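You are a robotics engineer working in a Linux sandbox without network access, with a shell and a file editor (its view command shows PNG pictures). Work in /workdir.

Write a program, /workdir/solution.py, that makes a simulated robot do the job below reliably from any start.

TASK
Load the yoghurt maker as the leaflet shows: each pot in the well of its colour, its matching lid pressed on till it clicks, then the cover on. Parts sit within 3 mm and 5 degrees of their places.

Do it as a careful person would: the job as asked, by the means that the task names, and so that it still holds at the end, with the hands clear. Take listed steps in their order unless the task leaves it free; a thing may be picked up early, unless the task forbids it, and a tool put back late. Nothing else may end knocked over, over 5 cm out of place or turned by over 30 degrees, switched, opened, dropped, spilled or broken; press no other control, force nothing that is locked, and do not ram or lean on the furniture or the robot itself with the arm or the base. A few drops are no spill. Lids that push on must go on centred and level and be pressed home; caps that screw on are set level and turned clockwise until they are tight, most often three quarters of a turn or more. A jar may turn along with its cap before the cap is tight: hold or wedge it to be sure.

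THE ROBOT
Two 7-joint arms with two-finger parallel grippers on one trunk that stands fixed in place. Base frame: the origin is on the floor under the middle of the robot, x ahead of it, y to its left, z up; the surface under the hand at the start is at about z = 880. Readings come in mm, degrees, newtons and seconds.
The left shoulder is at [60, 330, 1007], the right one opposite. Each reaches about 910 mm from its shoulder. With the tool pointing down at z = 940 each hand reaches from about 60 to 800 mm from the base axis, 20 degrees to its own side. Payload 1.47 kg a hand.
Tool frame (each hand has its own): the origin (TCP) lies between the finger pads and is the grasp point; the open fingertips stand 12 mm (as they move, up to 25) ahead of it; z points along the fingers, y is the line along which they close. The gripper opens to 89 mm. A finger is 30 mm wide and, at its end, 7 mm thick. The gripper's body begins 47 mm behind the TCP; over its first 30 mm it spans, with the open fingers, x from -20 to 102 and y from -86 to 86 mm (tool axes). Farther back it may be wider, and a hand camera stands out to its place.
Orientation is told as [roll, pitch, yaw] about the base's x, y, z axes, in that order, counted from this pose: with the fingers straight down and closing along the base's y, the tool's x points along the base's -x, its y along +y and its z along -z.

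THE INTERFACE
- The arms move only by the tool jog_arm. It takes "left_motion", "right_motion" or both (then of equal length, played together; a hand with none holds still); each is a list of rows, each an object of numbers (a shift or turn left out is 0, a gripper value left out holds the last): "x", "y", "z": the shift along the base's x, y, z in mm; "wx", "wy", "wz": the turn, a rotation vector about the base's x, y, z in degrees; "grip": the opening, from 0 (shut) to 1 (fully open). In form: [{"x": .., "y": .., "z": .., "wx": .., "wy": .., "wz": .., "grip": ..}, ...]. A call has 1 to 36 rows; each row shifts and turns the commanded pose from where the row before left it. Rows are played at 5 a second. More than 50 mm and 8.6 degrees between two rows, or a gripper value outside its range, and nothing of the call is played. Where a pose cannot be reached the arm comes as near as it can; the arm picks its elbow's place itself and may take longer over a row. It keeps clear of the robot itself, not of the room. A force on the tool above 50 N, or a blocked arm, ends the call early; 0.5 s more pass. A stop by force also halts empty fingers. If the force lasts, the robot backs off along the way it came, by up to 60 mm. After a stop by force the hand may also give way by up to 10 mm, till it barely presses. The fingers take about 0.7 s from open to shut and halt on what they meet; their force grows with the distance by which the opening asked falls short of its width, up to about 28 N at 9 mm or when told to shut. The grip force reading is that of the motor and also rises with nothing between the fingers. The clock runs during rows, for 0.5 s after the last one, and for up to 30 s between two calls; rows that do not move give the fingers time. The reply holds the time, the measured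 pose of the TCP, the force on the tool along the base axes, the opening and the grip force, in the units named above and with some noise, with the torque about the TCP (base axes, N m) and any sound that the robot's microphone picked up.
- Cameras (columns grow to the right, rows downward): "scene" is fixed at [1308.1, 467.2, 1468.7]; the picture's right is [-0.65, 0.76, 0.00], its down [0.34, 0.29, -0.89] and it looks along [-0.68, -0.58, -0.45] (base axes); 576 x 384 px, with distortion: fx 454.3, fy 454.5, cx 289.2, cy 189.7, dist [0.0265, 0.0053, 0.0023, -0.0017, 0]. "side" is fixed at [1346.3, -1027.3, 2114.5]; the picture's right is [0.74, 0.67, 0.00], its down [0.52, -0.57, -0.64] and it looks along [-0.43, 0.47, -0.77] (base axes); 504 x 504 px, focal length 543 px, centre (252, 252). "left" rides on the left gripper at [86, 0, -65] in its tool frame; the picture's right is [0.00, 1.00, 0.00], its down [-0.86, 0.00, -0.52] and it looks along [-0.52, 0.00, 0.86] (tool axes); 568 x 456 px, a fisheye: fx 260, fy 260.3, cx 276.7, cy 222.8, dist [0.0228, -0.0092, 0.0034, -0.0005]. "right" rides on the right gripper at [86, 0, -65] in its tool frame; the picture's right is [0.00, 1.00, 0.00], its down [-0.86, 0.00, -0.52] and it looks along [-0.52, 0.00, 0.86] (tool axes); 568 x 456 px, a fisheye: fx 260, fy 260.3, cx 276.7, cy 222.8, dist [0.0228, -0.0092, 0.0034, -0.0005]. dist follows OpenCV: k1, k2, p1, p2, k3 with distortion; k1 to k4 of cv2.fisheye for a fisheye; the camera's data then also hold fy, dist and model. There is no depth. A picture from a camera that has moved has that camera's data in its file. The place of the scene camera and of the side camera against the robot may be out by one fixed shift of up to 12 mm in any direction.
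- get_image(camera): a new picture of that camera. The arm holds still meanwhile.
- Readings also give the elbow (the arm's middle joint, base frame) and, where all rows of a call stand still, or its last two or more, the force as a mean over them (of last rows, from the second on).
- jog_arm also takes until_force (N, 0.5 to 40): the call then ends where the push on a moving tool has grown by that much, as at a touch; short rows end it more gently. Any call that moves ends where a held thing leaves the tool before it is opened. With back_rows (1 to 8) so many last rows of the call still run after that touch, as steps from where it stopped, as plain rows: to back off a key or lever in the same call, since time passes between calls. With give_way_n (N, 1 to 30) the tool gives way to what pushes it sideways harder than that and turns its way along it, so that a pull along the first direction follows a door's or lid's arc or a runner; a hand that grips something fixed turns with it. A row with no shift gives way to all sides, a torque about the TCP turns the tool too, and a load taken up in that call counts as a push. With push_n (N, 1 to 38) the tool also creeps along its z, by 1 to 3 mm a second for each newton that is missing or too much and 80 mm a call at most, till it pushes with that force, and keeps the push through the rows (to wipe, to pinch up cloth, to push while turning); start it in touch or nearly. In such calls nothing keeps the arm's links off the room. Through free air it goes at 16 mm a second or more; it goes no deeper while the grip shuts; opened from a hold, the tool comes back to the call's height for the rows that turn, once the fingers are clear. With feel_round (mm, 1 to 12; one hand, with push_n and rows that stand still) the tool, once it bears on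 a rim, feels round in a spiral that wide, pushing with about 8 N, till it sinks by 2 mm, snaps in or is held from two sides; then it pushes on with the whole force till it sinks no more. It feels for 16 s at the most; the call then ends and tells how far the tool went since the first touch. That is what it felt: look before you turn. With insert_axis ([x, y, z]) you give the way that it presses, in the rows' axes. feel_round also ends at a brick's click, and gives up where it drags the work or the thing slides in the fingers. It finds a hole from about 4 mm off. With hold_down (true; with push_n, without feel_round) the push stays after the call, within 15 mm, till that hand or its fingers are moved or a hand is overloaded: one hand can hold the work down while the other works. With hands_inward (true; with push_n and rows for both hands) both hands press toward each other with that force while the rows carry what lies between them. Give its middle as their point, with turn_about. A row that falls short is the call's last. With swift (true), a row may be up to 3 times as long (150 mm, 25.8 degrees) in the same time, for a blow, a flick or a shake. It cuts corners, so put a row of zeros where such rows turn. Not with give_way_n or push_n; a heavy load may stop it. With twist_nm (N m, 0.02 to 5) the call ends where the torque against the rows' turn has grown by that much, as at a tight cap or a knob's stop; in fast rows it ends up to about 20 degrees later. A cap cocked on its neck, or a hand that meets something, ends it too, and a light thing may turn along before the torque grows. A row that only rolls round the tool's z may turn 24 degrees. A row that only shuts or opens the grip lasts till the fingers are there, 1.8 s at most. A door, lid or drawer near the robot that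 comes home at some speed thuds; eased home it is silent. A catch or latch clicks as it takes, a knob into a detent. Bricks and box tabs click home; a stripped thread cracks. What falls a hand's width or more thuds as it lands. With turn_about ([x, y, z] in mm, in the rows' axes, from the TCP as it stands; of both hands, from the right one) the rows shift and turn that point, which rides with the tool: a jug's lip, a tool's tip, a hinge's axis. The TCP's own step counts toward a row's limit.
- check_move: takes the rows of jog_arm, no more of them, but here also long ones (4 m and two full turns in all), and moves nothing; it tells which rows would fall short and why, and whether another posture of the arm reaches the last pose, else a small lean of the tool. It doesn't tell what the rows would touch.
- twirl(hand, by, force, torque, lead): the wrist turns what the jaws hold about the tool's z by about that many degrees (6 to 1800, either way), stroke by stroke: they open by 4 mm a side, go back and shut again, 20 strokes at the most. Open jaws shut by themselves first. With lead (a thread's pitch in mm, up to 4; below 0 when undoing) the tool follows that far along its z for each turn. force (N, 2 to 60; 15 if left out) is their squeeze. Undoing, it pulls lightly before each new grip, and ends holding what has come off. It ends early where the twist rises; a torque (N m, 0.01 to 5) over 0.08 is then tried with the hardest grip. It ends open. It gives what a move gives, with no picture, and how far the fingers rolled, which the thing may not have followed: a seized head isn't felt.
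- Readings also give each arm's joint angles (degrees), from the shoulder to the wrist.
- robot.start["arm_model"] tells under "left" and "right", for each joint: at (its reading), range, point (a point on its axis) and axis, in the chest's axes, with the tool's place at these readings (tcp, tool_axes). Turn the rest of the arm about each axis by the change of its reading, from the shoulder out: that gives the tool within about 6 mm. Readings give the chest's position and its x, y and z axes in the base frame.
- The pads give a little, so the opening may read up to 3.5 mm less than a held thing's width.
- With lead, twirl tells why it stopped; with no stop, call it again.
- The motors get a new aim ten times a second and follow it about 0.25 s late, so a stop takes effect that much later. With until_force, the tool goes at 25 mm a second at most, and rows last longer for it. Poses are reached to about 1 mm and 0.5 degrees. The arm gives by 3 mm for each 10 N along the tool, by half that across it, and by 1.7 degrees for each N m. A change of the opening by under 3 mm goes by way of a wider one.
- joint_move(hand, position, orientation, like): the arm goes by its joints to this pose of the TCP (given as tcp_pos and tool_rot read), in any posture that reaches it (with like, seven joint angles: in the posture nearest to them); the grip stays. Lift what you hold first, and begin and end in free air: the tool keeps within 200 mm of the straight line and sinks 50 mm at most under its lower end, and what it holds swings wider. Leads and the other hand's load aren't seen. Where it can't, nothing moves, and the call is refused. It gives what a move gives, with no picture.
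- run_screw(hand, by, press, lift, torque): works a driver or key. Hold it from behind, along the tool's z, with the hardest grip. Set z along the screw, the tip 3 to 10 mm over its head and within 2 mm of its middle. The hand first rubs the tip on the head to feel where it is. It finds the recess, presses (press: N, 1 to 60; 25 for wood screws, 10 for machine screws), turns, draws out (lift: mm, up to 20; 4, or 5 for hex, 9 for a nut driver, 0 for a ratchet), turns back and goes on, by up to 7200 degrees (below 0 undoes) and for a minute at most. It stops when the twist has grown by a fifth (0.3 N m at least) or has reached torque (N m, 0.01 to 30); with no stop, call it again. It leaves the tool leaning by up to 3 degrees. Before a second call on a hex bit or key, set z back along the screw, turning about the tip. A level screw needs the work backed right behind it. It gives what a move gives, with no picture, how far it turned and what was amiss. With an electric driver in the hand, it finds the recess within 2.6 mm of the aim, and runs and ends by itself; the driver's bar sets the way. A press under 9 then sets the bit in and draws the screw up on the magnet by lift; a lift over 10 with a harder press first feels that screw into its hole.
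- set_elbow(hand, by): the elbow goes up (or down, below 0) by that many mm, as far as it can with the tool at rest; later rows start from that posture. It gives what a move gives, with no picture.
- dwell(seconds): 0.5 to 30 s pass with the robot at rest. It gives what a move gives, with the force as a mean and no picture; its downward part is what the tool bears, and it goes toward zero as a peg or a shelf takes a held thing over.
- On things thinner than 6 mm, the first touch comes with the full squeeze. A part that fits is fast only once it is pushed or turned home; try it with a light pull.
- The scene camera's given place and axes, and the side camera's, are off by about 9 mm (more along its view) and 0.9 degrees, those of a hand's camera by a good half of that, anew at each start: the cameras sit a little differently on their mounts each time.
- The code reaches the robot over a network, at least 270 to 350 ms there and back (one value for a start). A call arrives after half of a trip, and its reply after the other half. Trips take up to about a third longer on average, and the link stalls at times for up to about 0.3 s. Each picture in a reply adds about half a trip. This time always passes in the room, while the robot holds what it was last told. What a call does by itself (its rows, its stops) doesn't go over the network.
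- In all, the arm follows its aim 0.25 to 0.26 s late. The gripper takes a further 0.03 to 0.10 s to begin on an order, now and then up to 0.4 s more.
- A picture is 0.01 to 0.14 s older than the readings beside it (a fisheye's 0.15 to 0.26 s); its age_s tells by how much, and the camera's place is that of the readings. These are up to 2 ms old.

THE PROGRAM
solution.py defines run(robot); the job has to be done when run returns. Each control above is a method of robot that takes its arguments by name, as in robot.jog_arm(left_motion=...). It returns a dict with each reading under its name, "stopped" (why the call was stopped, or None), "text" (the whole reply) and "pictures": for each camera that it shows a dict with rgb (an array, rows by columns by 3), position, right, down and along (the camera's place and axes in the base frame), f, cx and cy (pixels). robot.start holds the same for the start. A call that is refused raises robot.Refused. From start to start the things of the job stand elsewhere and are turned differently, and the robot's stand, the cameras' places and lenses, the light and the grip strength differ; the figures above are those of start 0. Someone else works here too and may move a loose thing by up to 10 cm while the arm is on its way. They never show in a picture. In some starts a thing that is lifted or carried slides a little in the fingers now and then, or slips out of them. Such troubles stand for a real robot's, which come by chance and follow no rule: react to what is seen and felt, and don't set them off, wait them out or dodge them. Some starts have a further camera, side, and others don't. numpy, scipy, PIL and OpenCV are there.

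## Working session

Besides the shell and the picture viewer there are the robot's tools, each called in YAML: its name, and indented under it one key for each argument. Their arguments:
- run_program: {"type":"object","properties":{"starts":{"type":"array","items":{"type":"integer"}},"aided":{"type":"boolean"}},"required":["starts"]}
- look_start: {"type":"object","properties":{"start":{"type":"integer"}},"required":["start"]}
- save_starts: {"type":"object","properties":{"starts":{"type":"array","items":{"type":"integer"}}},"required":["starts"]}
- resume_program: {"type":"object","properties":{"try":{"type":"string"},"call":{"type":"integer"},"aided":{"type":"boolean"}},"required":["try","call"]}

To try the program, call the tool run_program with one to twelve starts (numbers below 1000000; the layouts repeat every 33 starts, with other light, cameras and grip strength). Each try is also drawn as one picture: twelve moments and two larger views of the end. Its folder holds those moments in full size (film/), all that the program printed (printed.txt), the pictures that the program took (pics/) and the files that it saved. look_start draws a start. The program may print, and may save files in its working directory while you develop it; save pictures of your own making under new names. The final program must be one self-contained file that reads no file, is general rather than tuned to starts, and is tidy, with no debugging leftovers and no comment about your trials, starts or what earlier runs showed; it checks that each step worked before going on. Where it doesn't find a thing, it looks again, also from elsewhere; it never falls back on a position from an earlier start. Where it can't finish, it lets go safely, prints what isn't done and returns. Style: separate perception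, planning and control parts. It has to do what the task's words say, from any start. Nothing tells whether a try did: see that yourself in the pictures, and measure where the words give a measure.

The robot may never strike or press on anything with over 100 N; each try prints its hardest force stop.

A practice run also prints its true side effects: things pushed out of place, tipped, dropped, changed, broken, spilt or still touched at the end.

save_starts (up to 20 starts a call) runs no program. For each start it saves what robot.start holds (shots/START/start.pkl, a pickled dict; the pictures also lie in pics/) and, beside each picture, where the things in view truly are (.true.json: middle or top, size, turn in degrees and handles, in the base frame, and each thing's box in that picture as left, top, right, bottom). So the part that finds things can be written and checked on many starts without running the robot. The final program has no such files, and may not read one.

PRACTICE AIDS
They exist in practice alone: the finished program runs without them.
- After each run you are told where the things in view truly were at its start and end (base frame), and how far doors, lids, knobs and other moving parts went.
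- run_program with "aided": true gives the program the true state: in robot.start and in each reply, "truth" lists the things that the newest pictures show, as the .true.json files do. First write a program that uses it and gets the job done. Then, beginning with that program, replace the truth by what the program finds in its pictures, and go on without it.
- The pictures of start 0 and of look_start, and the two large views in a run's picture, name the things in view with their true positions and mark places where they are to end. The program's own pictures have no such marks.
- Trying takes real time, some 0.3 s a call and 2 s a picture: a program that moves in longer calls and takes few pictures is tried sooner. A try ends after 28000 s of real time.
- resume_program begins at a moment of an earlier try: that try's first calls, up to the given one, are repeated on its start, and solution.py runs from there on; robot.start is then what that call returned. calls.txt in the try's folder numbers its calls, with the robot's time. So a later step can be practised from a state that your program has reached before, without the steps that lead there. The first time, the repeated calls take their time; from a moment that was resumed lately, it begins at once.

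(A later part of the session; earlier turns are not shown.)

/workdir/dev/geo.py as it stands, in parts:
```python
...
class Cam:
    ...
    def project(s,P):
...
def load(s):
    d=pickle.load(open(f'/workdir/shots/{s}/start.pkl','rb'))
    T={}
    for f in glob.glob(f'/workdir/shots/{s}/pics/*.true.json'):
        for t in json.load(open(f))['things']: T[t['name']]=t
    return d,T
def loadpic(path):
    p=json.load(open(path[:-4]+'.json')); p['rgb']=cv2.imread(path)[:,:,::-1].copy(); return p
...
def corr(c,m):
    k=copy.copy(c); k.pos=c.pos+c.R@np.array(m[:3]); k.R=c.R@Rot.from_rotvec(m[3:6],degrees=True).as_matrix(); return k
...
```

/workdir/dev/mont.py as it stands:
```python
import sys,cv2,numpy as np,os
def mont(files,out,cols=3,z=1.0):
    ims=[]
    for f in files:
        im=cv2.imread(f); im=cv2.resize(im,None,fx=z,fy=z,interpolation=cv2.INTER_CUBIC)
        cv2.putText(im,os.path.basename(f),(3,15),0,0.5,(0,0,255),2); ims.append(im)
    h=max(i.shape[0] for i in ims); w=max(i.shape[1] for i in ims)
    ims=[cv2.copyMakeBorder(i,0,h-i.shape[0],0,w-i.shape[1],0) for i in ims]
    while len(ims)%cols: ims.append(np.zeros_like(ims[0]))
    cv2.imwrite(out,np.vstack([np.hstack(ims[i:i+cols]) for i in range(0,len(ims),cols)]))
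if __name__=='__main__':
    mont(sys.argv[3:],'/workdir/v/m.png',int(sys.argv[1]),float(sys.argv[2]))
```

```bash
cd /workdir; R=$(ls -d runs/* | tail -1); cat $R/printed.txt; ls $R/pics/*.png | xargs -n1 basename | tr '\n' ' '
```

```text
2 2.4 r [ 397.  -25. 1000.] [397.0, -25.8, 1000.5] [-0.2, 0.0, -0.2] F [-0.1, 0.6, 0.5] T [0.02, 0.06, -0.01] gap 70.9 0.0 {} [] []
5 pic right
    pistachio yoghurt pot [397.0, -25.0, 916.0] 0 [880.0, 952.0]
6 3.9 r [397. -25. 980.] [397.2, -25.0, 980.6] [-0.1, 0.0, 0.0] F [0.9, -0.4, -0.1] T [0.02, 0.01, 0.0] gap 70.9 0.1 {} [] []
8 pic right
    pistachio yoghurt pot [397.0, -25.0, 916.0] 0 [880.0, 952.0]
9 5.5 r [397. -25. 980.] [397.6, -25.1, 980.9] [0.0, -0.1, -0.1] F [0.0, -0.4, 0.0] T [-0.02, -0.01, 0.02] gap 70.9 0.2 {} [] []
11 6.9 r [397.  -25.  935.6] [397.0, -25.1, 935.9] [0.0, -0.1, -0.1] F [0.5, -0.1, 0.3] T [0.0, -0.03, 0.02] gap 70.9 0.1 {} [] []
13 8.7 r [397.  -25.  935.6] [396.7, -24.9, 936.0] [0.0, -0.1, 0.0] F [-0.2, -0.3, 0.3] T [0.0, 0.02, -0.01] gap 55.2 28.3 {} [] []
15 pic right
    pistachio yoghurt pot [397.0, -25.0, 916.0] 0 [880.0, 952.0]
17 10.8 r [ 397.  -25. 1005.] [397.5, -24.9, 1005.2] [0.0, 0.0, -0.1] F [-0.3, 0.1, -1.7] T [0.02, 0.0, 0.03] gap 55.2 27.4 {} [] []
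20 12.3 r [ 397.  -25. 1005.] [397.5, -24.7, 1005.1] [0.0, -0.1, 0.0] F [-0.4, -0.2, -1.4] T [0.02, -0.02, -0.01] gap 55.2 27.8 {} [] []
22 pic right
    pistachio yoghurt pot [398.0, -25.0, 985.0] 0 [949.0, 1021.0]
26 15.4 r [ 609.1 -111.4 1005. ] [609.6, -111.7, 1005.3] [0.0, 0.2, -2.3] F [0.0, -0.1, -2.6] T [-0.02, 0.0, 0.02] gap 55.2 27.8 {} [] []
29 pic right
    pistachio yoghurt pot [610.0, -112.0, 985.0] 0 [949.0, 1021.0]
30 17.0 r [ 609.1 -111.4  986. ] [609.1, -111.0, 986.5] [0.1, 0.2, -2.3] F [0.3, 0.0, -1.1] T [-0.01, -0.01, -0.01] gap 55.2 27.5 {} [] []
34 19.0 r [ 608.8 -111.1  975.6] [608.8, -111.1, 975.6] [0.1, 0.2, -2.3] F [-1.0, -1.6, -1.0] T [-0.02, 0.01, 0.03] gap 55.2 28.1 {'until_force': 4} ["stopped in row 6 (right hand): the force on the tool changed by as much as was asked; the commanded pose now lies on the row's line, as far along as the tool got"] []
36 pic right
    pistachio yoghurt pot [609.0, -111.0, 956.0] 0 [919.0, 992.0]
38 21.1 r [ 610.1 -111.2  976.4] [610.1, -111.2, 976.4] [0.1, 0.3, -2.3] F [-2.0, 0.7, -0.7] T [0.0, -0.01, 0.0] gap 55.2 27.7 {'until_force': 2} ["stopped in row 4 (right hand): the force on the tool changed by as much as was asked; the commanded pose now lies on the row's line, as far along as the tool got"] []
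40 22.6 r [ 610.1 -111.2  976.4] [610.1, -111.2, 976.4] [0.1, 0.3, -2.3] F [-1.6, 0.4, -0.8] T [-0.01, 0.02, 0.03] gap 55.2 28.2 {} [] []
43 23.8 r [ 609.1 -111.4  966. ] [608.6, -111.4, 966.0] [0.0, -0.5, -2.8] F [0.1, 0.6, -2.4] T [0.0, 0.02, 0.0] gap 55.2 27.6 {} [] []
46 26.4 r [ 606.7 -111.8  965.6] [606.7, -111.8, 965.6] [0.1, -0.5, -2.8] F [1.0, -0.2, -2.6] T [0.0, 0.0, 0.0] gap 55.2 28.1 {'until_force': 2} ["stopped in row 9 (right hand): the force on the tool changed by as much as was asked; the commanded pose now lies on the row's line, as far along as the tool got"] []
48 27.8 r [ 606.7 -111.8  965.6] [606.7, -112.0, 965.4] [0.0, -0.5, -2.8] F [-0.7, -0.7, -2.6] T [-0.01, -0.03, -0.04] gap 55.2 27.3 {} [] []
50 28.9 r [ 609.1 -111.4  966. ] [608.2, -112.2, 965.3] [-0.3, 0.0, -2.3] F [-0.2, 0.3, -1.2] T [0.0, -0.06, 0.02] gap 55.2 27.9 {} [] []
53 30.5 r [ 608.4 -110.9  966.1] [608.4, -110.9, 966.1] [-0.3, -0.1, -2.3] F [-0.1, -0.2, -1.5] T [-0.01, 0.02, 0.04] gap 55.2 27.7 {'until_force': 2} ["stopped in row 4 (right hand): the force on the tool changed by as much as was asked; the commanded pose now lies on the row's line, as far along as the tool got"] []
55 31.9 r [ 608.4 -110.9  966.1] [608.4, -110.9, 966.1] [-0.3, -0.1, -2.3] F [-0.5, -0.4, -1.6] T [-0.02, -0.01, -0.01] gap 55.2 27.8 {} [] []
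56 33.0 r [ 609.1 -111.4  966. ] [609.4, -111.4, 965.3] [0.0, 0.4, -2.4] F [-0.3, 0.7, -2.6] T [-0.02, -0.01, 0.0] gap 55.2 27.9 {} [] []
60 35.0 r [ 609.3 -112.5  965.5] [609.3, -112.5, 965.5] [0.0, 0.3, -2.3] F [-0.8, 0.5, -1.1] T [0.04, 0.03, 0.03] gap 55.2 28.1 {'until_force': 2} ["stopped in row 6 (right hand): the force on the tool changed by as much as was asked; the commanded pose now lies on the row's line, as far along as the tool got"] []
62 36.5 r [ 609.3 -112.5  965.5] [609.3, -112.6, 965.5] [0.1, 0.3, -2.3] F [-1.0, 0.4, -2.2] T [0.01, -0.01, 0.01] gap 55.2 28.1 {} [] []
63 37.5 r [ 609.1 -111.4  966. ] [609.3, -111.2, 965.8] [0.0, 0.3, -2.3] F [-0.9, -0.6, -2.8] T [-0.01, 0.05, 0.01] gap 55.2 27.9 {} [] []
66 39.4 r [ 609.4 -111.1  960.3] [609.4, -111.1, 960.3] [0.0, 0.3, -2.3] F [0.0, -0.5, -1.6] T [-0.04, 0.05, 0.0] gap 55.2 27.8 {'until_force': 4} ["stopped in row 5 (right hand): the force on the tool changed by as much as was asked; the commanded pose now lies on the row's line, as far along as the tool got"] []
68 40.6 r [ 609.4 -111.1  960.3] [610.1, -110.8, 960.1] [0.0, 0.3, -2.3] F [-0.3, 0.5, 0.2] T [0.02, -0.01, 0.02] gap 66.9 0.0 {} [] []
70 42.0 r [ 609.1 -111.4 1020. ] [606.8, -110.1, 1020.1] [0.1, -0.4, -2.8] F [-0.3, 0.2, 0.8] T [-0.02, -0.03, -0.01] gap 66.9 0.1 {} [] []
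72 pic right
    pistachio yoghurt pot [609.0, -111.0, 940.0] 0 [904.0, 976.0]
    yoghurt maker [603.0, -184.0, 905.0] 0 [880.0, 930.0]
74 44.2 r [ 523.    3. 1020.] [522.2, 2.1, 1017.8] [-0.1, -0.5, -0.2] F [-0.4, 0.2, 0.1] T [0.03, 0.04, -0.02] gap 66.9 0.0 {} [] []
75 45.6 r [523.   3. 945.] [522.8, 3.1, 944.2] [0.0, -0.4, -0.2] F [-0.2, -0.2, -0.2] T [0.0, -0.01, -0.03] gap 66.9 0.1 {} [] []
77 pic right
    red pot lid [523.0, 3.0, 897.0] 0 [889.0, 905.0]
79 47.6 r [523.    3.  913.2] [523.4, 3.9, 912.5] [0.0, -0.4, -0.2] F [-0.1, -0.5, -0.5] T [0.0, -0.01, 0.0] gap 66.9 0.0 {} [] []
82 49.3 r [523.    3.  913.2] [523.5, 3.8, 912.7] [0.0, -0.4, -0.2] F [0.4, 0.4, 0.4] T [0.01, -0.03, 0.0] gap 57.8 28.9 {} [] []
85 pic right
88 51.5 r [ 523.    3. 1020.] [521.4, 3.3, 1021.7] [0.0, -0.4, -0.2] F [0.6, -0.4, -0.4] T [-0.04, -0.01, 0.03] gap 57.8 27.8 {} [] []
92 53.3 r [ 609.1 -111.4 1020. ] [608.9, -112.0, 1021.1] [0.2, -0.3, -2.5] F [-0.2, 1.2, -0.4] T [-0.01, -0.04, -0.01] gap 57.8 27.3 {} [] []
94 pic right
    red pot lid [609.0, -113.0, 1005.0] 0 [997.0, 1014.0]
96 54.9 r [ 609.1 -111.4 1005. ] [608.6, -111.4, 1005.1] [0.2, -0.3, -2.6] F [0.4, -1.0, -0.3] T [0.03, -0.02, 0.0] gap 57.8 28.0 {} [] []
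98 pic right
101 57.5 r [ 608.3 -112.1  997.2] [608.3, -112.1, 997.2] [0.1, -0.2, -2.6] F [-0.3, 0.7, 0.4] T [0.02, -0.03, 0.0] gap 57.8 27.7 {'until_force': 3} ["stopped in row 6 (right hand): the force on the tool changed by as much as was asked; the commanded pose now lies on the row's line, as far along as the tool got"] []
104 59.0 r [ 608.3 -112.1  997.2] [608.4, -112.0, 997.4] [0.2, -0.2, -2.6] F [0.1, 0.2, -0.6] T [-0.03, 0.01, -0.01] gap 57.8 28.2 {} [] []
106 pic right
    red pot lid [608.0, -112.0, 982.0] 0 [974.0, 990.0]
109 61.1 r [ 608.3 -112.1  995.2] [608.7, -111.7, 995.5] [0.2, -0.2, -2.6] F [-0.5, -1.3, 1.3] T [-0.06, -0.02, 0.0] gap 57.8 27.0 {} [] []
111 62.8 r [ 608.3 -112.1  993.2] [609.1, -111.5, 993.3] [0.2, -0.2, -2.6] F [-0.4, 0.3, -0.1] T [-0.03, 0.01, 0.0] gap 57.8 27.8 {} [] []
114 64.4 r [ 608.3 -112.1  991.2] [608.8, -111.6, 990.9] [0.2, -0.2, -2.6] F [0.4, 0.0, -0.3] T [-0.03, 0.01, -0.03] gap 57.8 27.7 {} [] []
116 66.0 r [ 608.3 -112.1  989.2] [609.2, -111.4, 989.8] [0.1, -0.3, -2.6] F [-0.2, -0.8, 1.8] T [-0.03, 0.02, 0.05] gap 57.8 27.9 {} [] []
119 67.7 r [ 608.3 -112.1  987.2] [609.1, -111.3, 989.6] [0.2, -0.3, -2.6] F [-0.1, -1.0, 3.6] T [0.03, 0.04, 0.04] gap 57.8 27.8 {} [] []
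121 69.3 r [ 608.3 -112.1  985.2] [608.9, -111.7, 988.5] [0.1, -0.4, -2.6] F [-1.7, -1.2, 5.6] T [-0.11, 0.0, -0.04] gap 57.8 27.4 {} ['heard: snap'] ['heard']
124 71.0 r [ 608.3 -112.1  983.2] [609.0, -111.6, 988.5] [0.1, -0.4, -2.6] F [-2.6, -1.7, 8.7] T [-0.1, 0.04, 0.01] gap 57.8 27.8 {} [] []
126 72.6 r [ 608.3 -112.1  981.2] [609.0, -111.5, 988.5] [0.1, -0.5, -2.6] F [-2.6, -2.6, 13.1] T [-0.14, 0.17, -0.01] gap 57.8 27.7 {} [] []
129 74.3 r [ 608.3 -112.1  979.2] [609.0, -111.5, 988.4] [0.1, -0.7, -2.6] F [-1.5, -1.4, 14.7] T [-0.13, 0.07, 0.0] gap 57.8 27.9 {} [] []
132 75.9 r [ 608.3 -112.1  977.2] [609.2, -111.3, 988.4] [0.1, -0.7, -2.6] F [-4.2, -3.3, 18.2] T [-0.14, 0.13, 0.03] gap 57.8 27.8 {} [] []
134 pic right
    red pot lid [608.0, -111.0, 973.0] 0 [965.0, 982.0]
137 78.3 r [ 608.3 -112.1  983.2] [609.4, -111.2, 988.4] [0.1, -0.6, -2.6] F [-2.4, -1.8, 8.6] T [-0.07, -0.06, -0.02] gap 57.8 27.9 {} [] []
139 79.9 r [ 608.3 -112.1  983.2] [609.3, -111.3, 988.4] [0.1, -0.6, -2.6] F [-0.3, -0.1, -0.4] T [0.01, 0.0, 0.03] gap 66.7 0.0 {} [] []
141 81.2 r [ 609.1 -111.4 1030. ] [608.9, -112.7, 1030.2] [0.2, 0.1, -2.6] F [-0.7, -0.5, -0.4] T [0.01, 0.03, -0.02] gap 66.7 0.0 {} [] []
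143 pic right
    red pot lid [608.0, -111.0, 973.0] 0 [965.0, 982.0]
    pistachio yoghurt pot [608.0, -111.0, 940.0] 0 [904.0, 976.0]
145 84.1 r [ 591. -444. 1040.] [591.8, -444.5, 1039.8] [0.4, -0.3, -0.2] F [-0.6, 0.8, 0.4] T [-0.08, 0.0, -0.01] gap 62.8 0.0 {} [] []
148 pic right
    yoghurt maker cover [591.0, -444.0, 927.0] 0 [880.0, 974.0]
149 86.3 r [ 591.  -444.   980.5] [591.3, -444.5, 979.6] [0.3, -0.1, -0.4] F [0.3, -0.8, 0.1] T [0.03, -0.03, 0.0] gap 62.8 0.0 {} [] []
150 87.7 r [ 591.  -444.   980.5] [591.3, -444.3, 979.7] [0.3, 0.0, -0.3] F [0.0, 0.2, -0.2] T [0.17, 0.09, -0.05] gap 35.0 27.9 {} [] []
153 pic right
156 90.3 r [ 591. -444. 1100.] [590.7, -443.3, 1101.0] [-0.1, -0.2, -0.3] F [0.0, -0.5, -3.3] T [0.01, 0.01, -0.02] gap 35.0 27.5 {} [] []
157 91.7 r [ 591. -444. 1100.] [590.8, -443.3, 1100.6] [-0.1, -0.2, -0.3] F [0.3, 0.7, -1.7] T [-0.03, -0.01, -0.01] gap 35.0 27.3 {} [] []
159 pic right
    yoghurt maker cover [591.0, -444.0, 1048.0] 0 [1000.0, 1096.0]
163 95.4 r [ 606.  -183.4 1100. ] [606.7, -182.7, 1097.2] [-0.1, -0.2, -0.3] F [-0.6, 0.2, -2.0] T [0.0, -0.01, -0.03] gap 35.0 28.0 {} [] []
166 pic right
    yoghurt maker cover [607.0, -183.0, 1045.0] 0 [997.0, 1093.0]
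172 101.0 r [ 607.2 -182.8 1024. ] [607.2, -182.8, 1024.0] [0.0, -0.2, -0.2] F [-0.4, 0.2, -1.2] T [0.06, 0.0, 0.01] gap 35.0 27.8 {'until_force': 4} ["stopped in row 21 (right hand): the force on the tool changed by as much as was asked; the commanded pose now lies on the row's line, as far along as the tool got"] []
174 102.5 r [ 607.2 -182.8 1024. ] [607.2, -182.9, 1024.1] [-0.1, -0.2, -0.3] F [0.2, 0.5, -1.7] T [-0.02, 0.0, 0.02] gap 35.0 27.9 {} [] []
176 pic right
    yoghurt maker cover [607.0, -183.0, 972.0] 0 [924.0, 1019.0]
178 104.2 r [ 607.2 -182.8 1024. ] [606.0, -183.7, 1024.5] [-0.1, -0.2, -0.3] F [0.4, 0.1, -0.3] T [0.0, 0.01, 0.02] gap 66.2 0.1 {} [] []
179 105.8 r [ 606.  -183.3 1100. ] [606.1, -184.8, 1099.5] [0.2, 0.3, 0.2] F [0.5, 0.7, -0.6] T [0.02, -0.03, -0.01] gap 66.2 0.2 {} [] []
181 pic right
    yoghurt maker cover [606.0, -183.0, 971.0] 0 [924.0, 1018.0]
000_left.png 000_right.png 000_scene.png 000_side.png 002_right.png 004_right.png 009_right.png 013_right.png 015_right.png 019_right.png 039_right.png 043_right.png 046_right.png 050_right.png 052_right.png 056_right.png 070_right.png 075_right.png 077_right.png 081_right.png 084_right.png 087_right.png 091_right.png 094_right.png 
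```

```bash
cd /workdir/runs/005_start0/pics; python3 ../../../dev/mont.py 4 0.9 004_right.png 009_right.png 013_right.png 015_right.png 043_right.png 046_right.png 050_right.png 052_right.png 056_right.png 070_right.png 075_right.png 077_right.png 081_right.png 087_right.png 091_right.png 094_right.png
```

```text
(no output)
```

View /workdir/v/m.png

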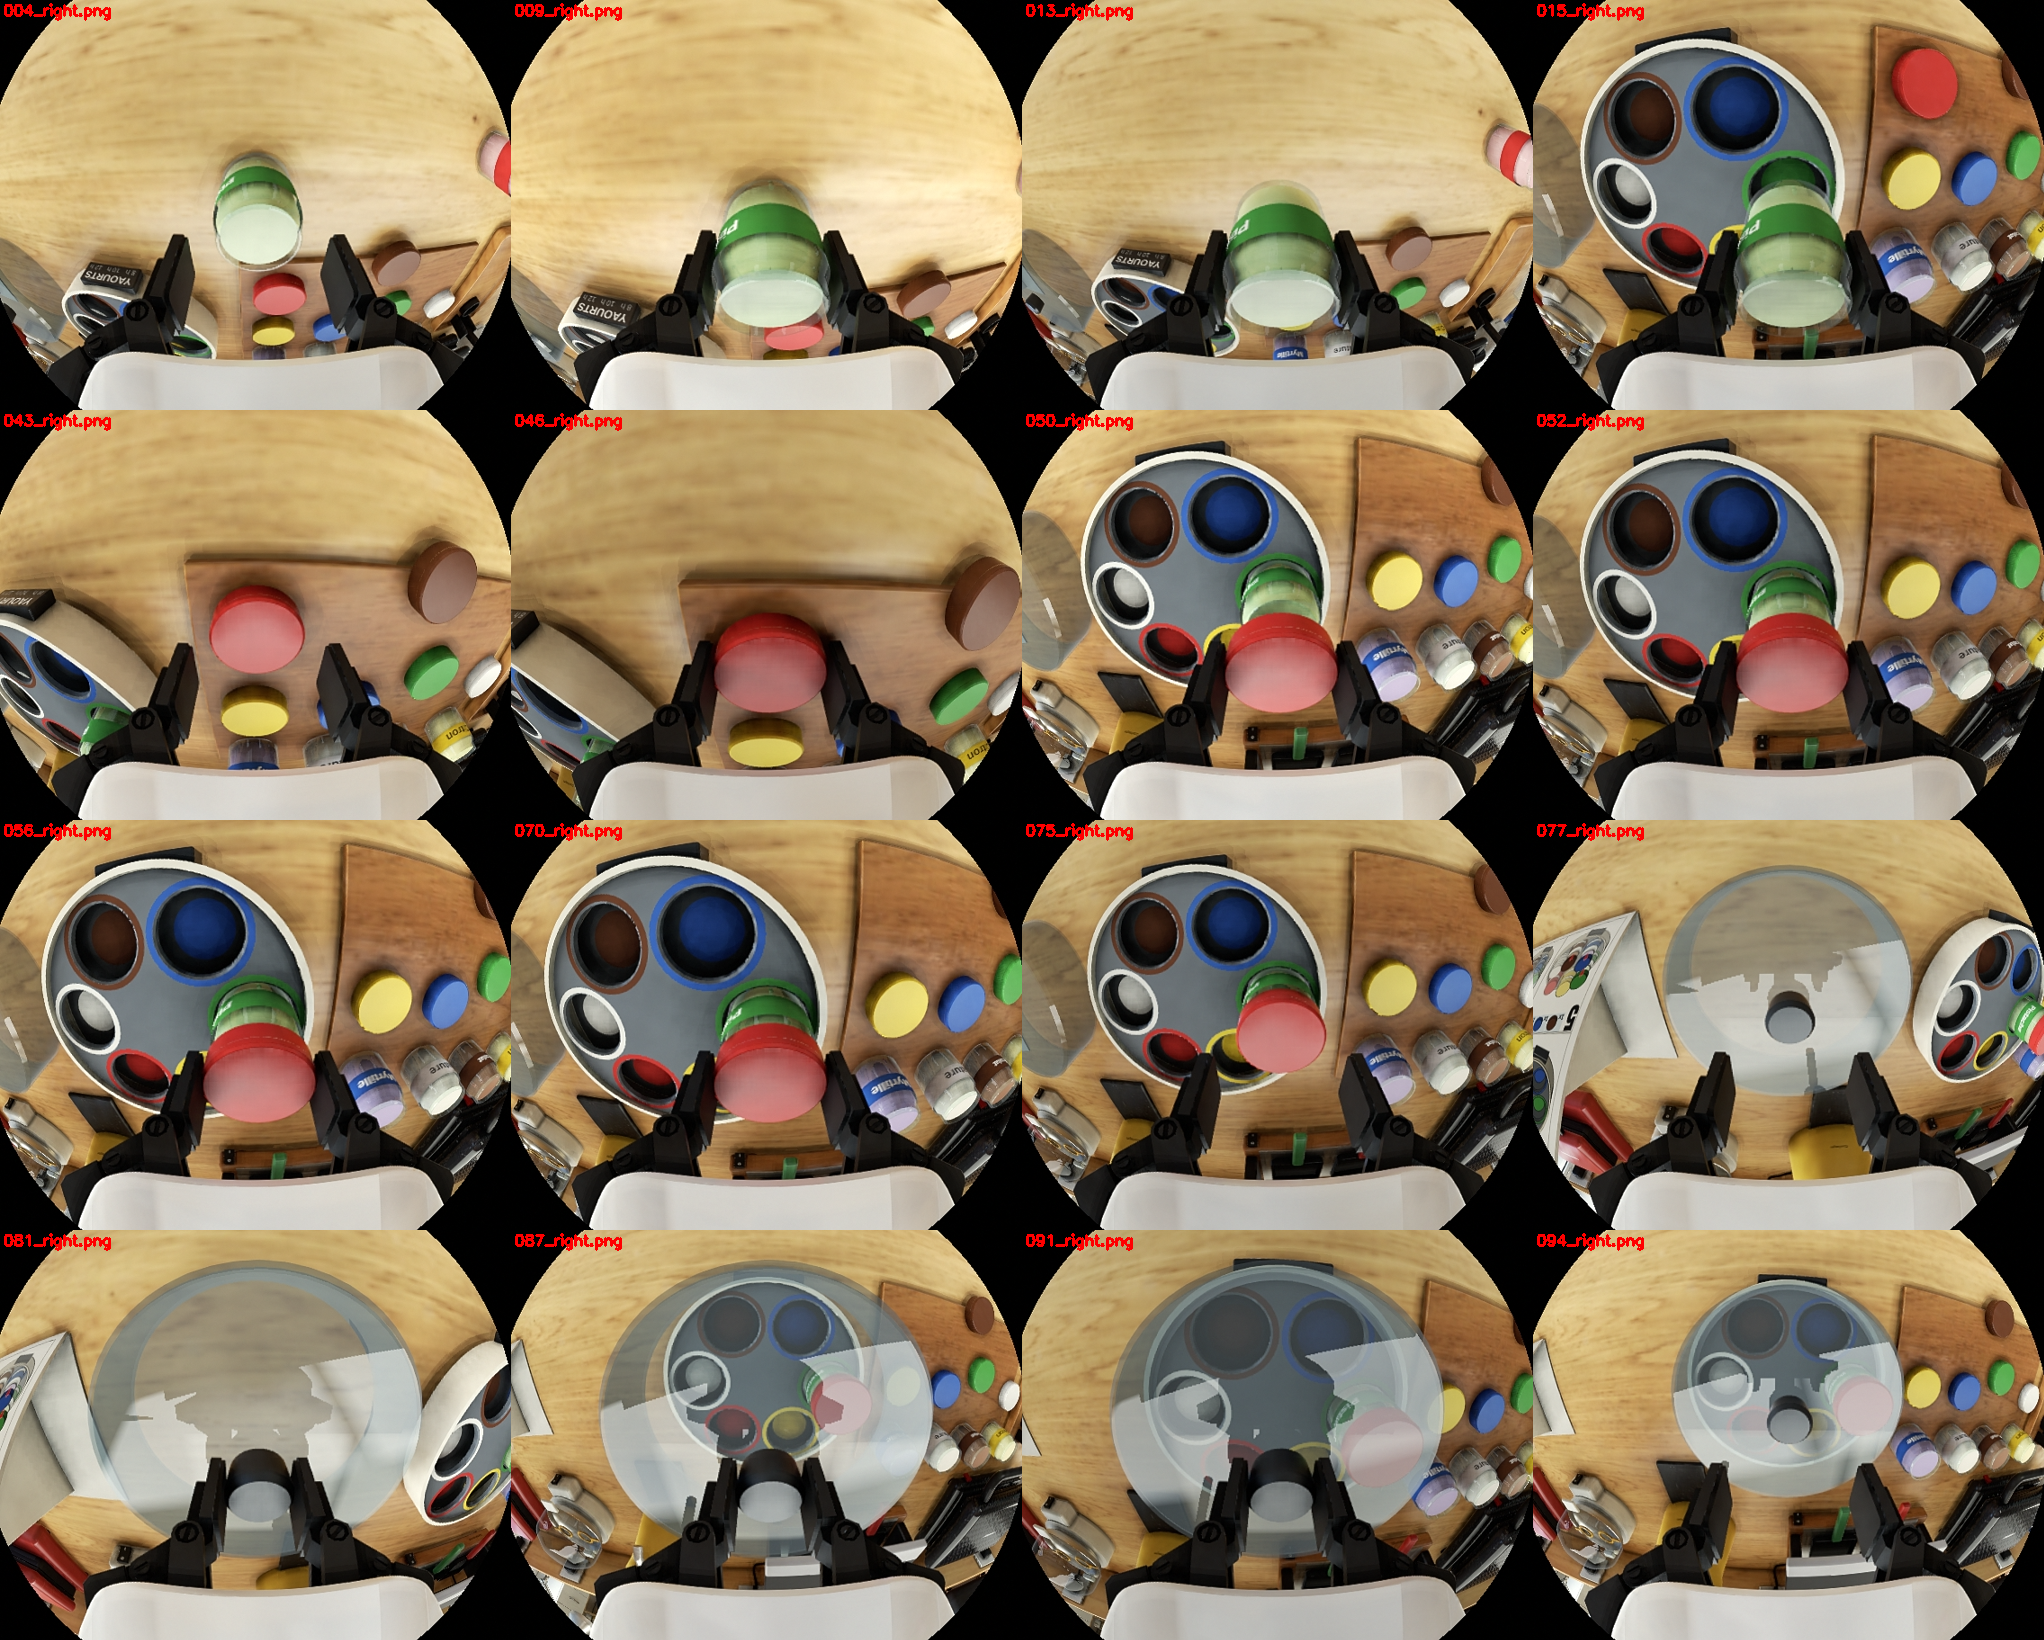

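```bash
cd /workdir; cat > /tmp/a.py <<'E'
import sys; sys.path.insert(0,'dev')
from geo import *
np.set_printoptions(precision=1,suppress=True)
d,T=load(0)
def fk(h,q):
    m=d['arm_model'][h]; R=np.eye(3); t=np.zeros(3); pts=[]
    for p,a,q0,qi in zip(m['point'],m['axis'],m['at'],q):
        p=np.array(p); pts.append(R@p+t+[0,0,1007])
        Q=Rot.from_rotvec(np.array(a)*(qi-q0),degrees=True).as_matrix(); t=t+R@(p-Q@p); R=R@Q
    return np.array(pts+[R@m['tcp']+t+[0,0,1007]])
print(fk('left',[127.4,-105.2,-33.6,125.6,-62.6,100.6,-175.4]))
print(fk('right',[166.3,-76.0,-69.5,82.5,-77.5,111.7,-106.2]))
print(fk('right',[90.6,-55.8,-66.7,142.4,-51.7,75.9,-124.7]))
for s in range(33):
    d,T=load(s); print(s,d['left_tcp_pos'],d['left_joint angles'],d['right_joint angles'], {k:(round(p['f']),np.round(p['position'])) for k,p in d['pictures'].items() if k in('scene',)}, [(p['rgb'].shape[:2],p.get('model'),p['f']) for k,p in d['pictures'].items() if k in('left','right')])
E
python3 /tmp/a.py
```

```text
[[  60.   330.  1007. ]
 [  60.   330.  1007. ]
 [ 231.7  554.7  930.2]
 [ 261.8  546.1  972.4]
 [ 367.   389.  1268.2]
 [ 367.   389.  1268.2]
 [ 389.   269.2 1249.4]
 [ 405.8  168.1 1140.1]]
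[[  60.  -330.  1007. ]
 [  60.  -330.  1007. ]
 [ 336.2 -397.3 1077.9]
 [ 343.6 -348.5 1095.8]
 [ 504.1  -70.  1237.2]
 [ 504.1  -70.  1237.2]
 [ 524.8    3.  1140. ]
 [ 523.9    3.1  990.2]]
[[  60.  -330.  1007. ]
 [  60.  -330.  1007. ]
 [  62.5 -572.3 1171.7]
 [ 110.6 -560.2 1188.9]
 [ 356.3 -312.1 1151.4]
 [ 356.3 -312.1 1151.4]
 [ 399.7 -249.9 1054.2]
 [ 399.8 -250.2  904.4]]
0 [337.1, 199.2, 1225.9] [71.0, -29.5, -27.1, 96.2, -13.8, 109.9, -137.8] [108.2, -36.7, -79.9, 90.5, -36.3, 95.5, -153.3] {'scene': (454, array([1308.,  467., 1469.]))} [((456, 568), 'fisheye', 260.0), ((456, 568), 'fisheye', 260.0)]
1 [360.4, 594.1, 1202.7] [-39.3, -9.4, -1.7, 87.7, -0.2, 101.6, 138.9] [56.7, -13.9, -18.8, 84.8, -4.7, 108.4, -143.1] {'scene': (490, array([ -203., -1226.,  1288.]))} [((456, 568), 'fisheye', 260.0), ((456, 568), 'fisheye', 260.0)]
2 [366.9, 136.7, 1228.9] [49.1, -14.4, -12.9, 87.4, -3.4, 106.6, -144.4] [72.9, -22.2, -29.4, 90.5, -11.3, 108.6, -138.3] {'scene': (472, array([ -138., -1215.,  1467.]))} [((456, 568), 'fisheye', 260.0), ((456, 568), 'fisheye', 260.0)]
3 [409.9, 524.5, 1209.5] [-48.8, -9.1, 16.9, 85.7, 2.7, 103.0, 148.5] [67.2, -36.1, -23.6, 97.8, -15.1, 115.1, -138.8] {'scene': (513, array([   38., -1395.,  1296.]))} [((456, 568), 'fisheye', 260.0), ((456, 568), 'fisheye', 260.0)]
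4 [337.4, 198.9, 1206.8] [66.4, -30.4, -24.8, 101.2, -12.8, 106.5, -139.0] [61.9, -16.9, -22.5, 88.7, -6.7, 106.9, -141.6] {'scene': (513, array([ 1332., -1545.,  1475.]))} [((456, 568), 'fisheye', 260.0), ((456, 568), 'fisheye', 260.0)]
5 [342.4, 190.4, 1236.2] [72.9, -26.7, -28.5, 92.2, -13.3, 111.1, -137.8] [65.9, -24.2, -25.0, 102.8, -10.1, 99.3, -138.8] {'scene': (513, array([ -387., -1346.,  1534.]))} [((456, 568), 'fisheye', 260.0), ((456, 568), 'fisheye', 260.0)]
6 [357.8, 159.5, 1146.9] [54.5, -25.4, -17.7, 110.3, -7.5, 94.0, -142.1] [61.1, -18.9, -21.6, 95.8, -7.0, 101.8, -140.8] {'scene': (501, array([ 1006., -1371.,  1245.]))} [((456, 568), 'fisheye', 260.0), ((456, 568), 'fisheye', 260.0)]
7 [344.0, 186.7, 1221.0] [69.3, -27.1, -26.5, 96.1, -12.4, 108.1, -138.6] [48.3, -14.6, -10.4, 100.0, -2.6, 94.4, -142.0] {'scene': (403, array([  135., -1256.,  1478.]))} [((456, 568), 'fisheye', 260.0), ((456, 568), 'fisheye', 260.0)]
8 [376.5, 107.2, 1142.8] [48.0, -16.1, -10.4, 104.3, -2.9, 91.6, -142.1] [66.0, -28.0, -24.6, 95.9, -11.9, 109.4, -140.0] {'scene': (513, array([   71., -1334.,  1293.]))} [((456, 568), 'fisheye', 260.0), ((456, 568), 'fisheye', 260.0)]
9 [359.4, 155.6, 1177.6] [67.6, -24.7, -26.1, 102.8, -10.7, 99.5, -138.1] [70.7, -25.1, -27.7, 96.2, -11.9, 106.0, -138.1] {'scene': (479, array([ 948.,  661., 1480.]))} [((456, 568), 'fisheye', 260.0), ((456, 568), 'fisheye', 260.0)]
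10 [349.5, 176.4, 1192.8] [63.2, -26.7, -23.2, 102.0, -10.5, 102.6, -140.1] [64.6, -17.8, -24.2, 89.8, -7.5, 106.4, -140.8] {'scene': (470, array([ 1284., -1162.,  1417.]))} [((456, 568), 'fisheye', 260.0), ((456, 568), 'fisheye', 260.0)]
11 [377.9, 102.2, 1138.1] [47.8, -15.5, -10.0, 104.5, -2.7, 90.7, -141.8] [66.6, -26.7, -25.6, 107.7, -11.3, 96.6, -137.9] {'scene': (436, array([ 1048., -1338.,  1347.]))} [((456, 568), 'fisheye', 260.0), ((456, 568), 'fisheye', 260.0)]
12 [355.0, 165.2, 1219.0] [64.1, -22.1, -23.8, 93.9, -9.1, 106.2, -140.8] [52.3, -16.5, -14.3, 99.3, -4.1, 96.7, -142.0] {'scene': (513, array([ 1512., -1315.,  1597.]))} [((456, 568), 'fisheye', 260.0), ((456, 568), 'fisheye', 260.0)]
13 [351.3, 172.8, 1162.6] [68.1, -29.5, -26.5, 108.3, -12.8, 98.3, -137.2] [65.5, -19.7, -24.7, 94.3, -8.4, 103.6, -139.9] {'scene': (411, array([ 1147., -1253.,  1480.]))} [((456, 568), 'fisheye', 260.0), ((456, 568), 'fisheye', 260.0)]
14 [371.5, 124.0, 1176.2] [53.4, -17.2, -15.4, 99.1, -4.6, 97.5, -141.9] [61.6, -30.1, -22.9, 113.8, -11.3, 94.2, -139.3] {'scene': (513, array([ -417., -1464.,  1588.]))} [((456, 568), 'fisheye', 260.0), ((456, 568), 'fisheye', 260.0)]
15 [372.7, 120.4, 1174.9] [64.4, -17.8, -23.5, 98.8, -7.1, 97.5, -139.1] [65.6, -19.9, -24.7, 95.3, -8.4, 102.8, -139.7] {'scene': (513, array([1147.,  568., 1419.]))} [((456, 568), 'fisheye', 260.0), ((456, 568), 'fisheye', 260.0)]
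16 [368.7, 132.2, 1229.3] [50.9, -13.7, -14.2, 86.6, -3.5, 106.7, -143.8] [68.1, -39.4, -26.3, 115.9, -16.6, 100.1, -135.8] {'scene': (513, array([1071.,  636., 1338.]))} [((456, 568), 'fisheye', 260.0), ((456, 568), 'fisheye', 260.0)]
17 [377.1, 105.7, 1163.5] [40.0, -14.5, -3.9, 99.6, -1.0, 94.9, -143.8] [67.1, -30.0, -26.0, 109.8, -12.7, 97.4, -137.5] {'scene': (513, array([ -228., -1876.,  1754.]))} [((456, 568), 'fisheye', 260.0), ((456, 568), 'fisheye', 260.0)]
18 [364.2, 143.9, 1210.1] [55.2, -17.9, -17.5, 93.4, -5.5, 103.7, -142.8] [61.5, -20.0, -21.7, 99.8, -7.4, 98.7, -140.1] {'scene': (443, array([   -2., -1259.,  1435.]))} [((456, 568), 'fisheye', 260.0), ((456, 568), 'fisheye', 260.0)]
19 [384.4, 74.9, 1220.4] [34.0, -5.1, 3.8, 80.1, 0.3, 105.1, -142.1] [66.9, -43.6, -25.6, 119.2, -17.6, 101.0, -135.6] {'scene': (474, array([ -202., -1218.,  1285.]))} [((456, 568), 'fisheye', 260.0), ((456, 568), 'fisheye', 260.0)]
20 [352.5, 170.3, 1227.6] [71.6, -23.4, -28.4, 92.1, -11.5, 108.4, -138.5] [65.9, -23.1, -24.9, 101.4, -9.6, 99.6, -138.9] {'scene': (414, array([ 1009., -1239.,  1364.]))} [((456, 568), 'fisheye', 260.0), ((456, 568), 'fisheye', 260.0)]
21 [353.0, 169.5, 1134.7] [69.1, -30.9, -27.6, 113.8, -13.8, 94.1, -136.0] [60.6, -17.0, -20.8, 96.3, -6.0, 99.6, -140.5] {'scene': (511, array([1185.,  640., 1364.]))} [((456, 568), 'fisheye', 260.0), ((456, 568), 'fisheye', 260.0)]
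22 [370.2, 128.3, 1199.6] [59.1, -16.6, -19.9, 94.0, -5.7, 101.6, -141.2] [61.8, -26.6, -22.8, 112.8, -10.0, 92.0, -139.2] {'scene': (443, array([ -158., -1225.,  1350.]))} [((456, 568), 'fisheye', 260.0), ((456, 568), 'fisheye', 260.0)]
23 [321.9, 223.1, 1220.6] [65.7, -33.8, -23.8, 100.5, -13.8, 110.4, -139.3] [48.3, -14.0, -9.9, 102.6, -2.4, 91.2, -141.3] {'scene': (457, array([   82., -1247.,  1366.]))} [((456, 568), 'fisheye', 260.0), ((456, 568), 'fisheye', 260.0)]
24 [366.7, 137.4, 1196.2] [45.0, -17.4, -9.7, 96.2, -2.9, 100.9, -144.8] [60.2, -18.1, -20.9, 94.7, -6.5, 102.2, -141.2] {'scene': (415, array([  995., -1277.,  1406.]))} [((456, 568), 'fisheye', 260.0), ((456, 568), 'fisheye', 260.0)]
25 [345.0, 185.3, 1218.7] [66.4, -26.4, -25.0, 96.5, -11.4, 107.4, -139.7] [64.0, -25.1, -24.0, 110.2, -10.0, 92.9, -138.5] {'scene': (504, array([  177., -1366.,  1269.]))} [((456, 568), 'fisheye', 260.0), ((456, 568), 'fisheye', 260.0)]
26 [368.0, 133.9, 1151.0] [66.9, -22.5, -25.6, 106.1, -9.6, 94.1, -137.7] [63.7, -18.2, -23.8, 88.6, -7.6, 108.0, -141.4] {'scene': (436, array([   75., -1315.,  1416.]))} [((456, 568), 'fisheye', 260.0), ((456, 568), 'fisheye', 260.0)]
27 [347.6, 180.7, 1132.4] [65.0, -32.3, -25.2, 115.7, -13.2, 94.0, -137.6] [53.0, -12.6, -15.5, 85.8, -3.5, 106.3, -143.1] {'scene': (399, array([  192., -1296.,  1434.]))} [((456, 568), 'fisheye', 260.0), ((456, 568), 'fisheye', 260.0)]
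28 [375.2, 112.2, 1184.0] [47.5, -14.3, -10.3, 95.6, -2.6, 98.5, -142.8] [66.7, -28.0, -25.4, 104.3, -11.9, 101.1, -138.4] {'scene': (513, array([ 1193., -1206.,  1485.]))} [((456, 568), 'fisheye', 260.0), ((456, 568), 'fisheye', 260.0)]
29 [373.3, 117.6, 1236.7] [44.8, -10.2, -8.8, 82.2, -1.6, 107.9, -144.3] [66.5, -29.4, -24.9, 100.2, -12.5, 106.6, -139.1] {'scene': (474, array([ -137., -1082.,  1461.]))} [((456, 568), 'fisheye', 260.0), ((456, 568), 'fisheye', 260.0)]
30 [383.6, 77.5, 1160.3] [40.3, -10.4, -1.9, 96.2, -0.4, 94.2, -141.6] [69.4, -33.8, -26.1, 104.2, -14.8, 106.3, -137.0] {'scene': (513, array([  -40., -1354.,  1291.]))} [((456, 568), 'fisheye', 260.0), ((456, 568), 'fisheye', 260.0)]
31 [380.5, 90.7, 1195.1] [40.8, -10.0, -3.4, 89.8, -0.7, 100.2, -142.6] [71.1, -21.6, -28.3, 90.1, -10.6, 108.8, -139.0] {'scene': (513, array([ -265., -1941.,  1630.]))} [((456, 568), 'fisheye', 260.0), ((456, 568), 'fisheye', 260.0)]
32 [353.4, 168.7, 1182.8] [46.0, -23.7, -11.9, 103.6, -4.8, 99.7, -145.7] [69.1, -34.1, -27.1, 112.7, -14.9, 98.1, -136.1] {'scene': (380, array([  147., -1316.,  1471.]))} [((456, 568), 'fisheye', 260.0), ((456, 568), 'fisheye', 260.0)]
```

save_starts:
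  starts: [33,34,35,76,111,1002,5010,70012]

```text
shots/33: start.pkl, pics/000_scene.true.json, pics/000_right.true.json, pics/000_left.true.json, pics/000_side.true.json
shots/34: start.pkl, pics/000_scene.true.json, pics/000_right.true.json, pics/000_left.true.json, pics/000_side.true.json
shots/35: start.pkl, pics/000_scene.true.json, pics/000_right.true.json, pics/000_left.true.json, pics/000_side.true.json
shots/76: start.pkl, pics/000_scene.true.json, pics/000_right.true.json, pics/000_left.true.json, pics/000_side.true.json
shots/111: start.pkl, pics/000_scene.true.json, pics/000_right.true.json, pics/000_left.true.json, pics/000_side.true.json
shots/1002: start.pkl, pics/000_scene.true.json, pics/000_right.true.json, pics/000_left.true.json, pics/000_side.true.json
shots/5010: start.pkl, pics/000_scene.true.json, pics/000_right.true.json, pics/000_left.true.json, pics/000_side.true.json
shots/70012: start.pkl, pics/000_scene.true.json, pics/000_right.true.json, pics/000_left.true.json, pics/000_side.true.json
```

```bash
cd /workdir; cat > /tmp/fit2.py <<'E'
import sys; sys.path.insert(0,'dev')
from geo import *
from scipy.optimize import least_squares
from scipy import ndimage as ndi
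np.set_printoptions(precision=2,suppress=True)
m=[-4.72,2.43,-4.6,.22,-.09,.02]
th=np.linspace(0,2*np.pi,90,endpoint=False); U=np.stack([np.cos(th),np.sin(th),0*th],-1)
def samp(img,uv): return cv2.remap(img,uv[...,0].astype(np.float32),uv[...,1].astype(np.float32),cv2.INTER_LINEAR)
def edges(c,cen,r,w,rule):
    P=cen+r*U; p=c.project(P); t=np.roll(p,-1,0)-np.roll(p,1,0); n=np.stack([t[:,1],-t[:,0]],-1); n/=np.linalg.norm(n,axis=1,keepdims=True)
    s=np.arange(-w-1,w+1.01,.25); pr=samp(c.rgb.astype(np.float32),p[:,None]+n[:,None]*s[:,None])
    d=np.linalg.norm(ndi.gaussian_filter1d(pr,2.5,axis=1,order=1),axis=-1)[:,4:-4]; s=s[4:-4]
    v=c.pos-P; v[:,2]=0; f=(v*U).sum(1)/np.linalg.norm(v,axis=1)
    i=d.argmax(1); ok=(i>0)&(i<len(s)-1)&(d.max(1)>1.0)&{'all':True,'near':f>.3,'far':f<-.3}[rule]; i=np.clip(i,1,len(s)-2); a=np.arange(len(i))
    off=s[i]+.25*.5*(d[a,i-1]-d[a,i+1])/(d[a,i-1]-2*d[a,i]+d[a,i+1]-1e-9)
    return ok,p+n*off[:,None],n
def run(name,views,circ,xy0):
    cams=[corr(Cam(loadpic(f)),m) for f,_ in views]
    g=np.r_[np.array([c[:2] for c in circ],float).ravel(),np.ravel(xy0)].astype(float); N=len(circ)
    def C(g,vi,j):
        k=views[vi][1]; return np.r_[g[2*N+2*k[0]:2*N+2*k[0]+2],k[1]+g[2*j]],g[2*j+1]
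    for w in [5,4,3,2,2,2]:
        obs=[(vi,j,*edges(c,*C(g,vi,j),w,circ[j][2])) for vi,c in enumerate(cams) for j in range(N)]
        def res(v): return np.concatenate([((cams[vi].project(C(v,vi,j)[0]+C(v,vi,j)[1]*U[ok])-q[ok])*n[ok]).sum(1) for vi,j,ok,q,n in obs])
        r=least_squares(res,g,loss='cauchy',f_scale=w/4,max_nfev=15); g=r.x
    print(name,[(c[2],*np.round(g[2*j:2*j+2],2).tolist()) for j,c in enumerate(circ)],g[2*N:],np.median(abs(r.fun)))
    return cams,g,C
A='runs/003_start0/pics/';B='runs/004_start0/pics/';D='runs/005_start0/pics/'
run('pot',[(A+'021_right.png',(0,880)),(A+'019_right.png',(0,880)),(D+'002_right.png',(0,880)),(D+'004_right.png',(0,880)),(D+'009_right.png',(0,880)),(B+'071_right.png',(1,880))],[(32,28.2,'near'),(54,28.2,'near'),(67.5,22.7,'all'),(72,25,'far'),(5,25,'near')],[(397,-25),(420,22)])
run('lid',[(A+'023_right.png',(0,889)),(A+'026_right.png',(0,889)),(A+'019_right.png',(0,889)),(D+'043_right.png',(0,889)),(A+'014_right.png',(0,889)),(A+'012_right.png',(0,889)),(B+'004_right.png',(0,889))],[(0,28.7,'near'),(16,27.8,'near'),(15.7,28.3,'far')],[(523,3)])
cams,g,C=run('cover',[(A+'029_right.png',(0,880)),(D+'077_right.png',(0,880)),(D+'081_right.png',(0,880)),(A+'000_right.png',(0,880)),(D+'094_right.png',(1,924))],[(72,16,'near'),(94,14,'near'),(93,15.5,'far'),(70,103,'all'),(0,105,'near')],[(591,-444),(606,-183)])
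ims=[]
for vi,c in enumerate(cams[:4]):
    im=cv2.resize(c.rgb[:,:,::-1],None,fx=2.5,fy=2.5,interpolation=cv2.INTER_CUBIC)
    for j in range(5):
        cen,r=C(g,vi,j)
        for p in c.project(cen+r*U[::3]): cv2.circle(im,tuple(np.round((p*2.5+.75)*16).astype(int)),20,(255,0,255),-1,16,4)
    ims.append(im[50:900,200:1200])
cv2.imwrite('v/a.png',np.vstack([np.hstack(ims[:2]),np.hstack(ims[2:])]))
E
python3 /tmp/fit2.py
```

```text
pot [('near', 30.54, 28.25), ('near', 52.41, 28.17), ('all', 67.87, 22.49), ('far', 73.38, 21.81), ('near', 7.01, 25.92)] [397.62 -24.29 421.05  23.32] 0.302570188576805
lid [('near', 1.12, 29.22), ('near', 17.75, 27.63), ('far', 17.66, 26.63)] [523.32   3.61] 0.4075431852751253
cover [('near', 71.2, 15.75), ('near', 95.29, 14.99), ('far', 93.4, 16.65), ('all', 66.51, 105.3), ('near', -0.68, 102.34)] [ 590.71 -443.62  606.13 -183.17] 0.2720692570074764
```

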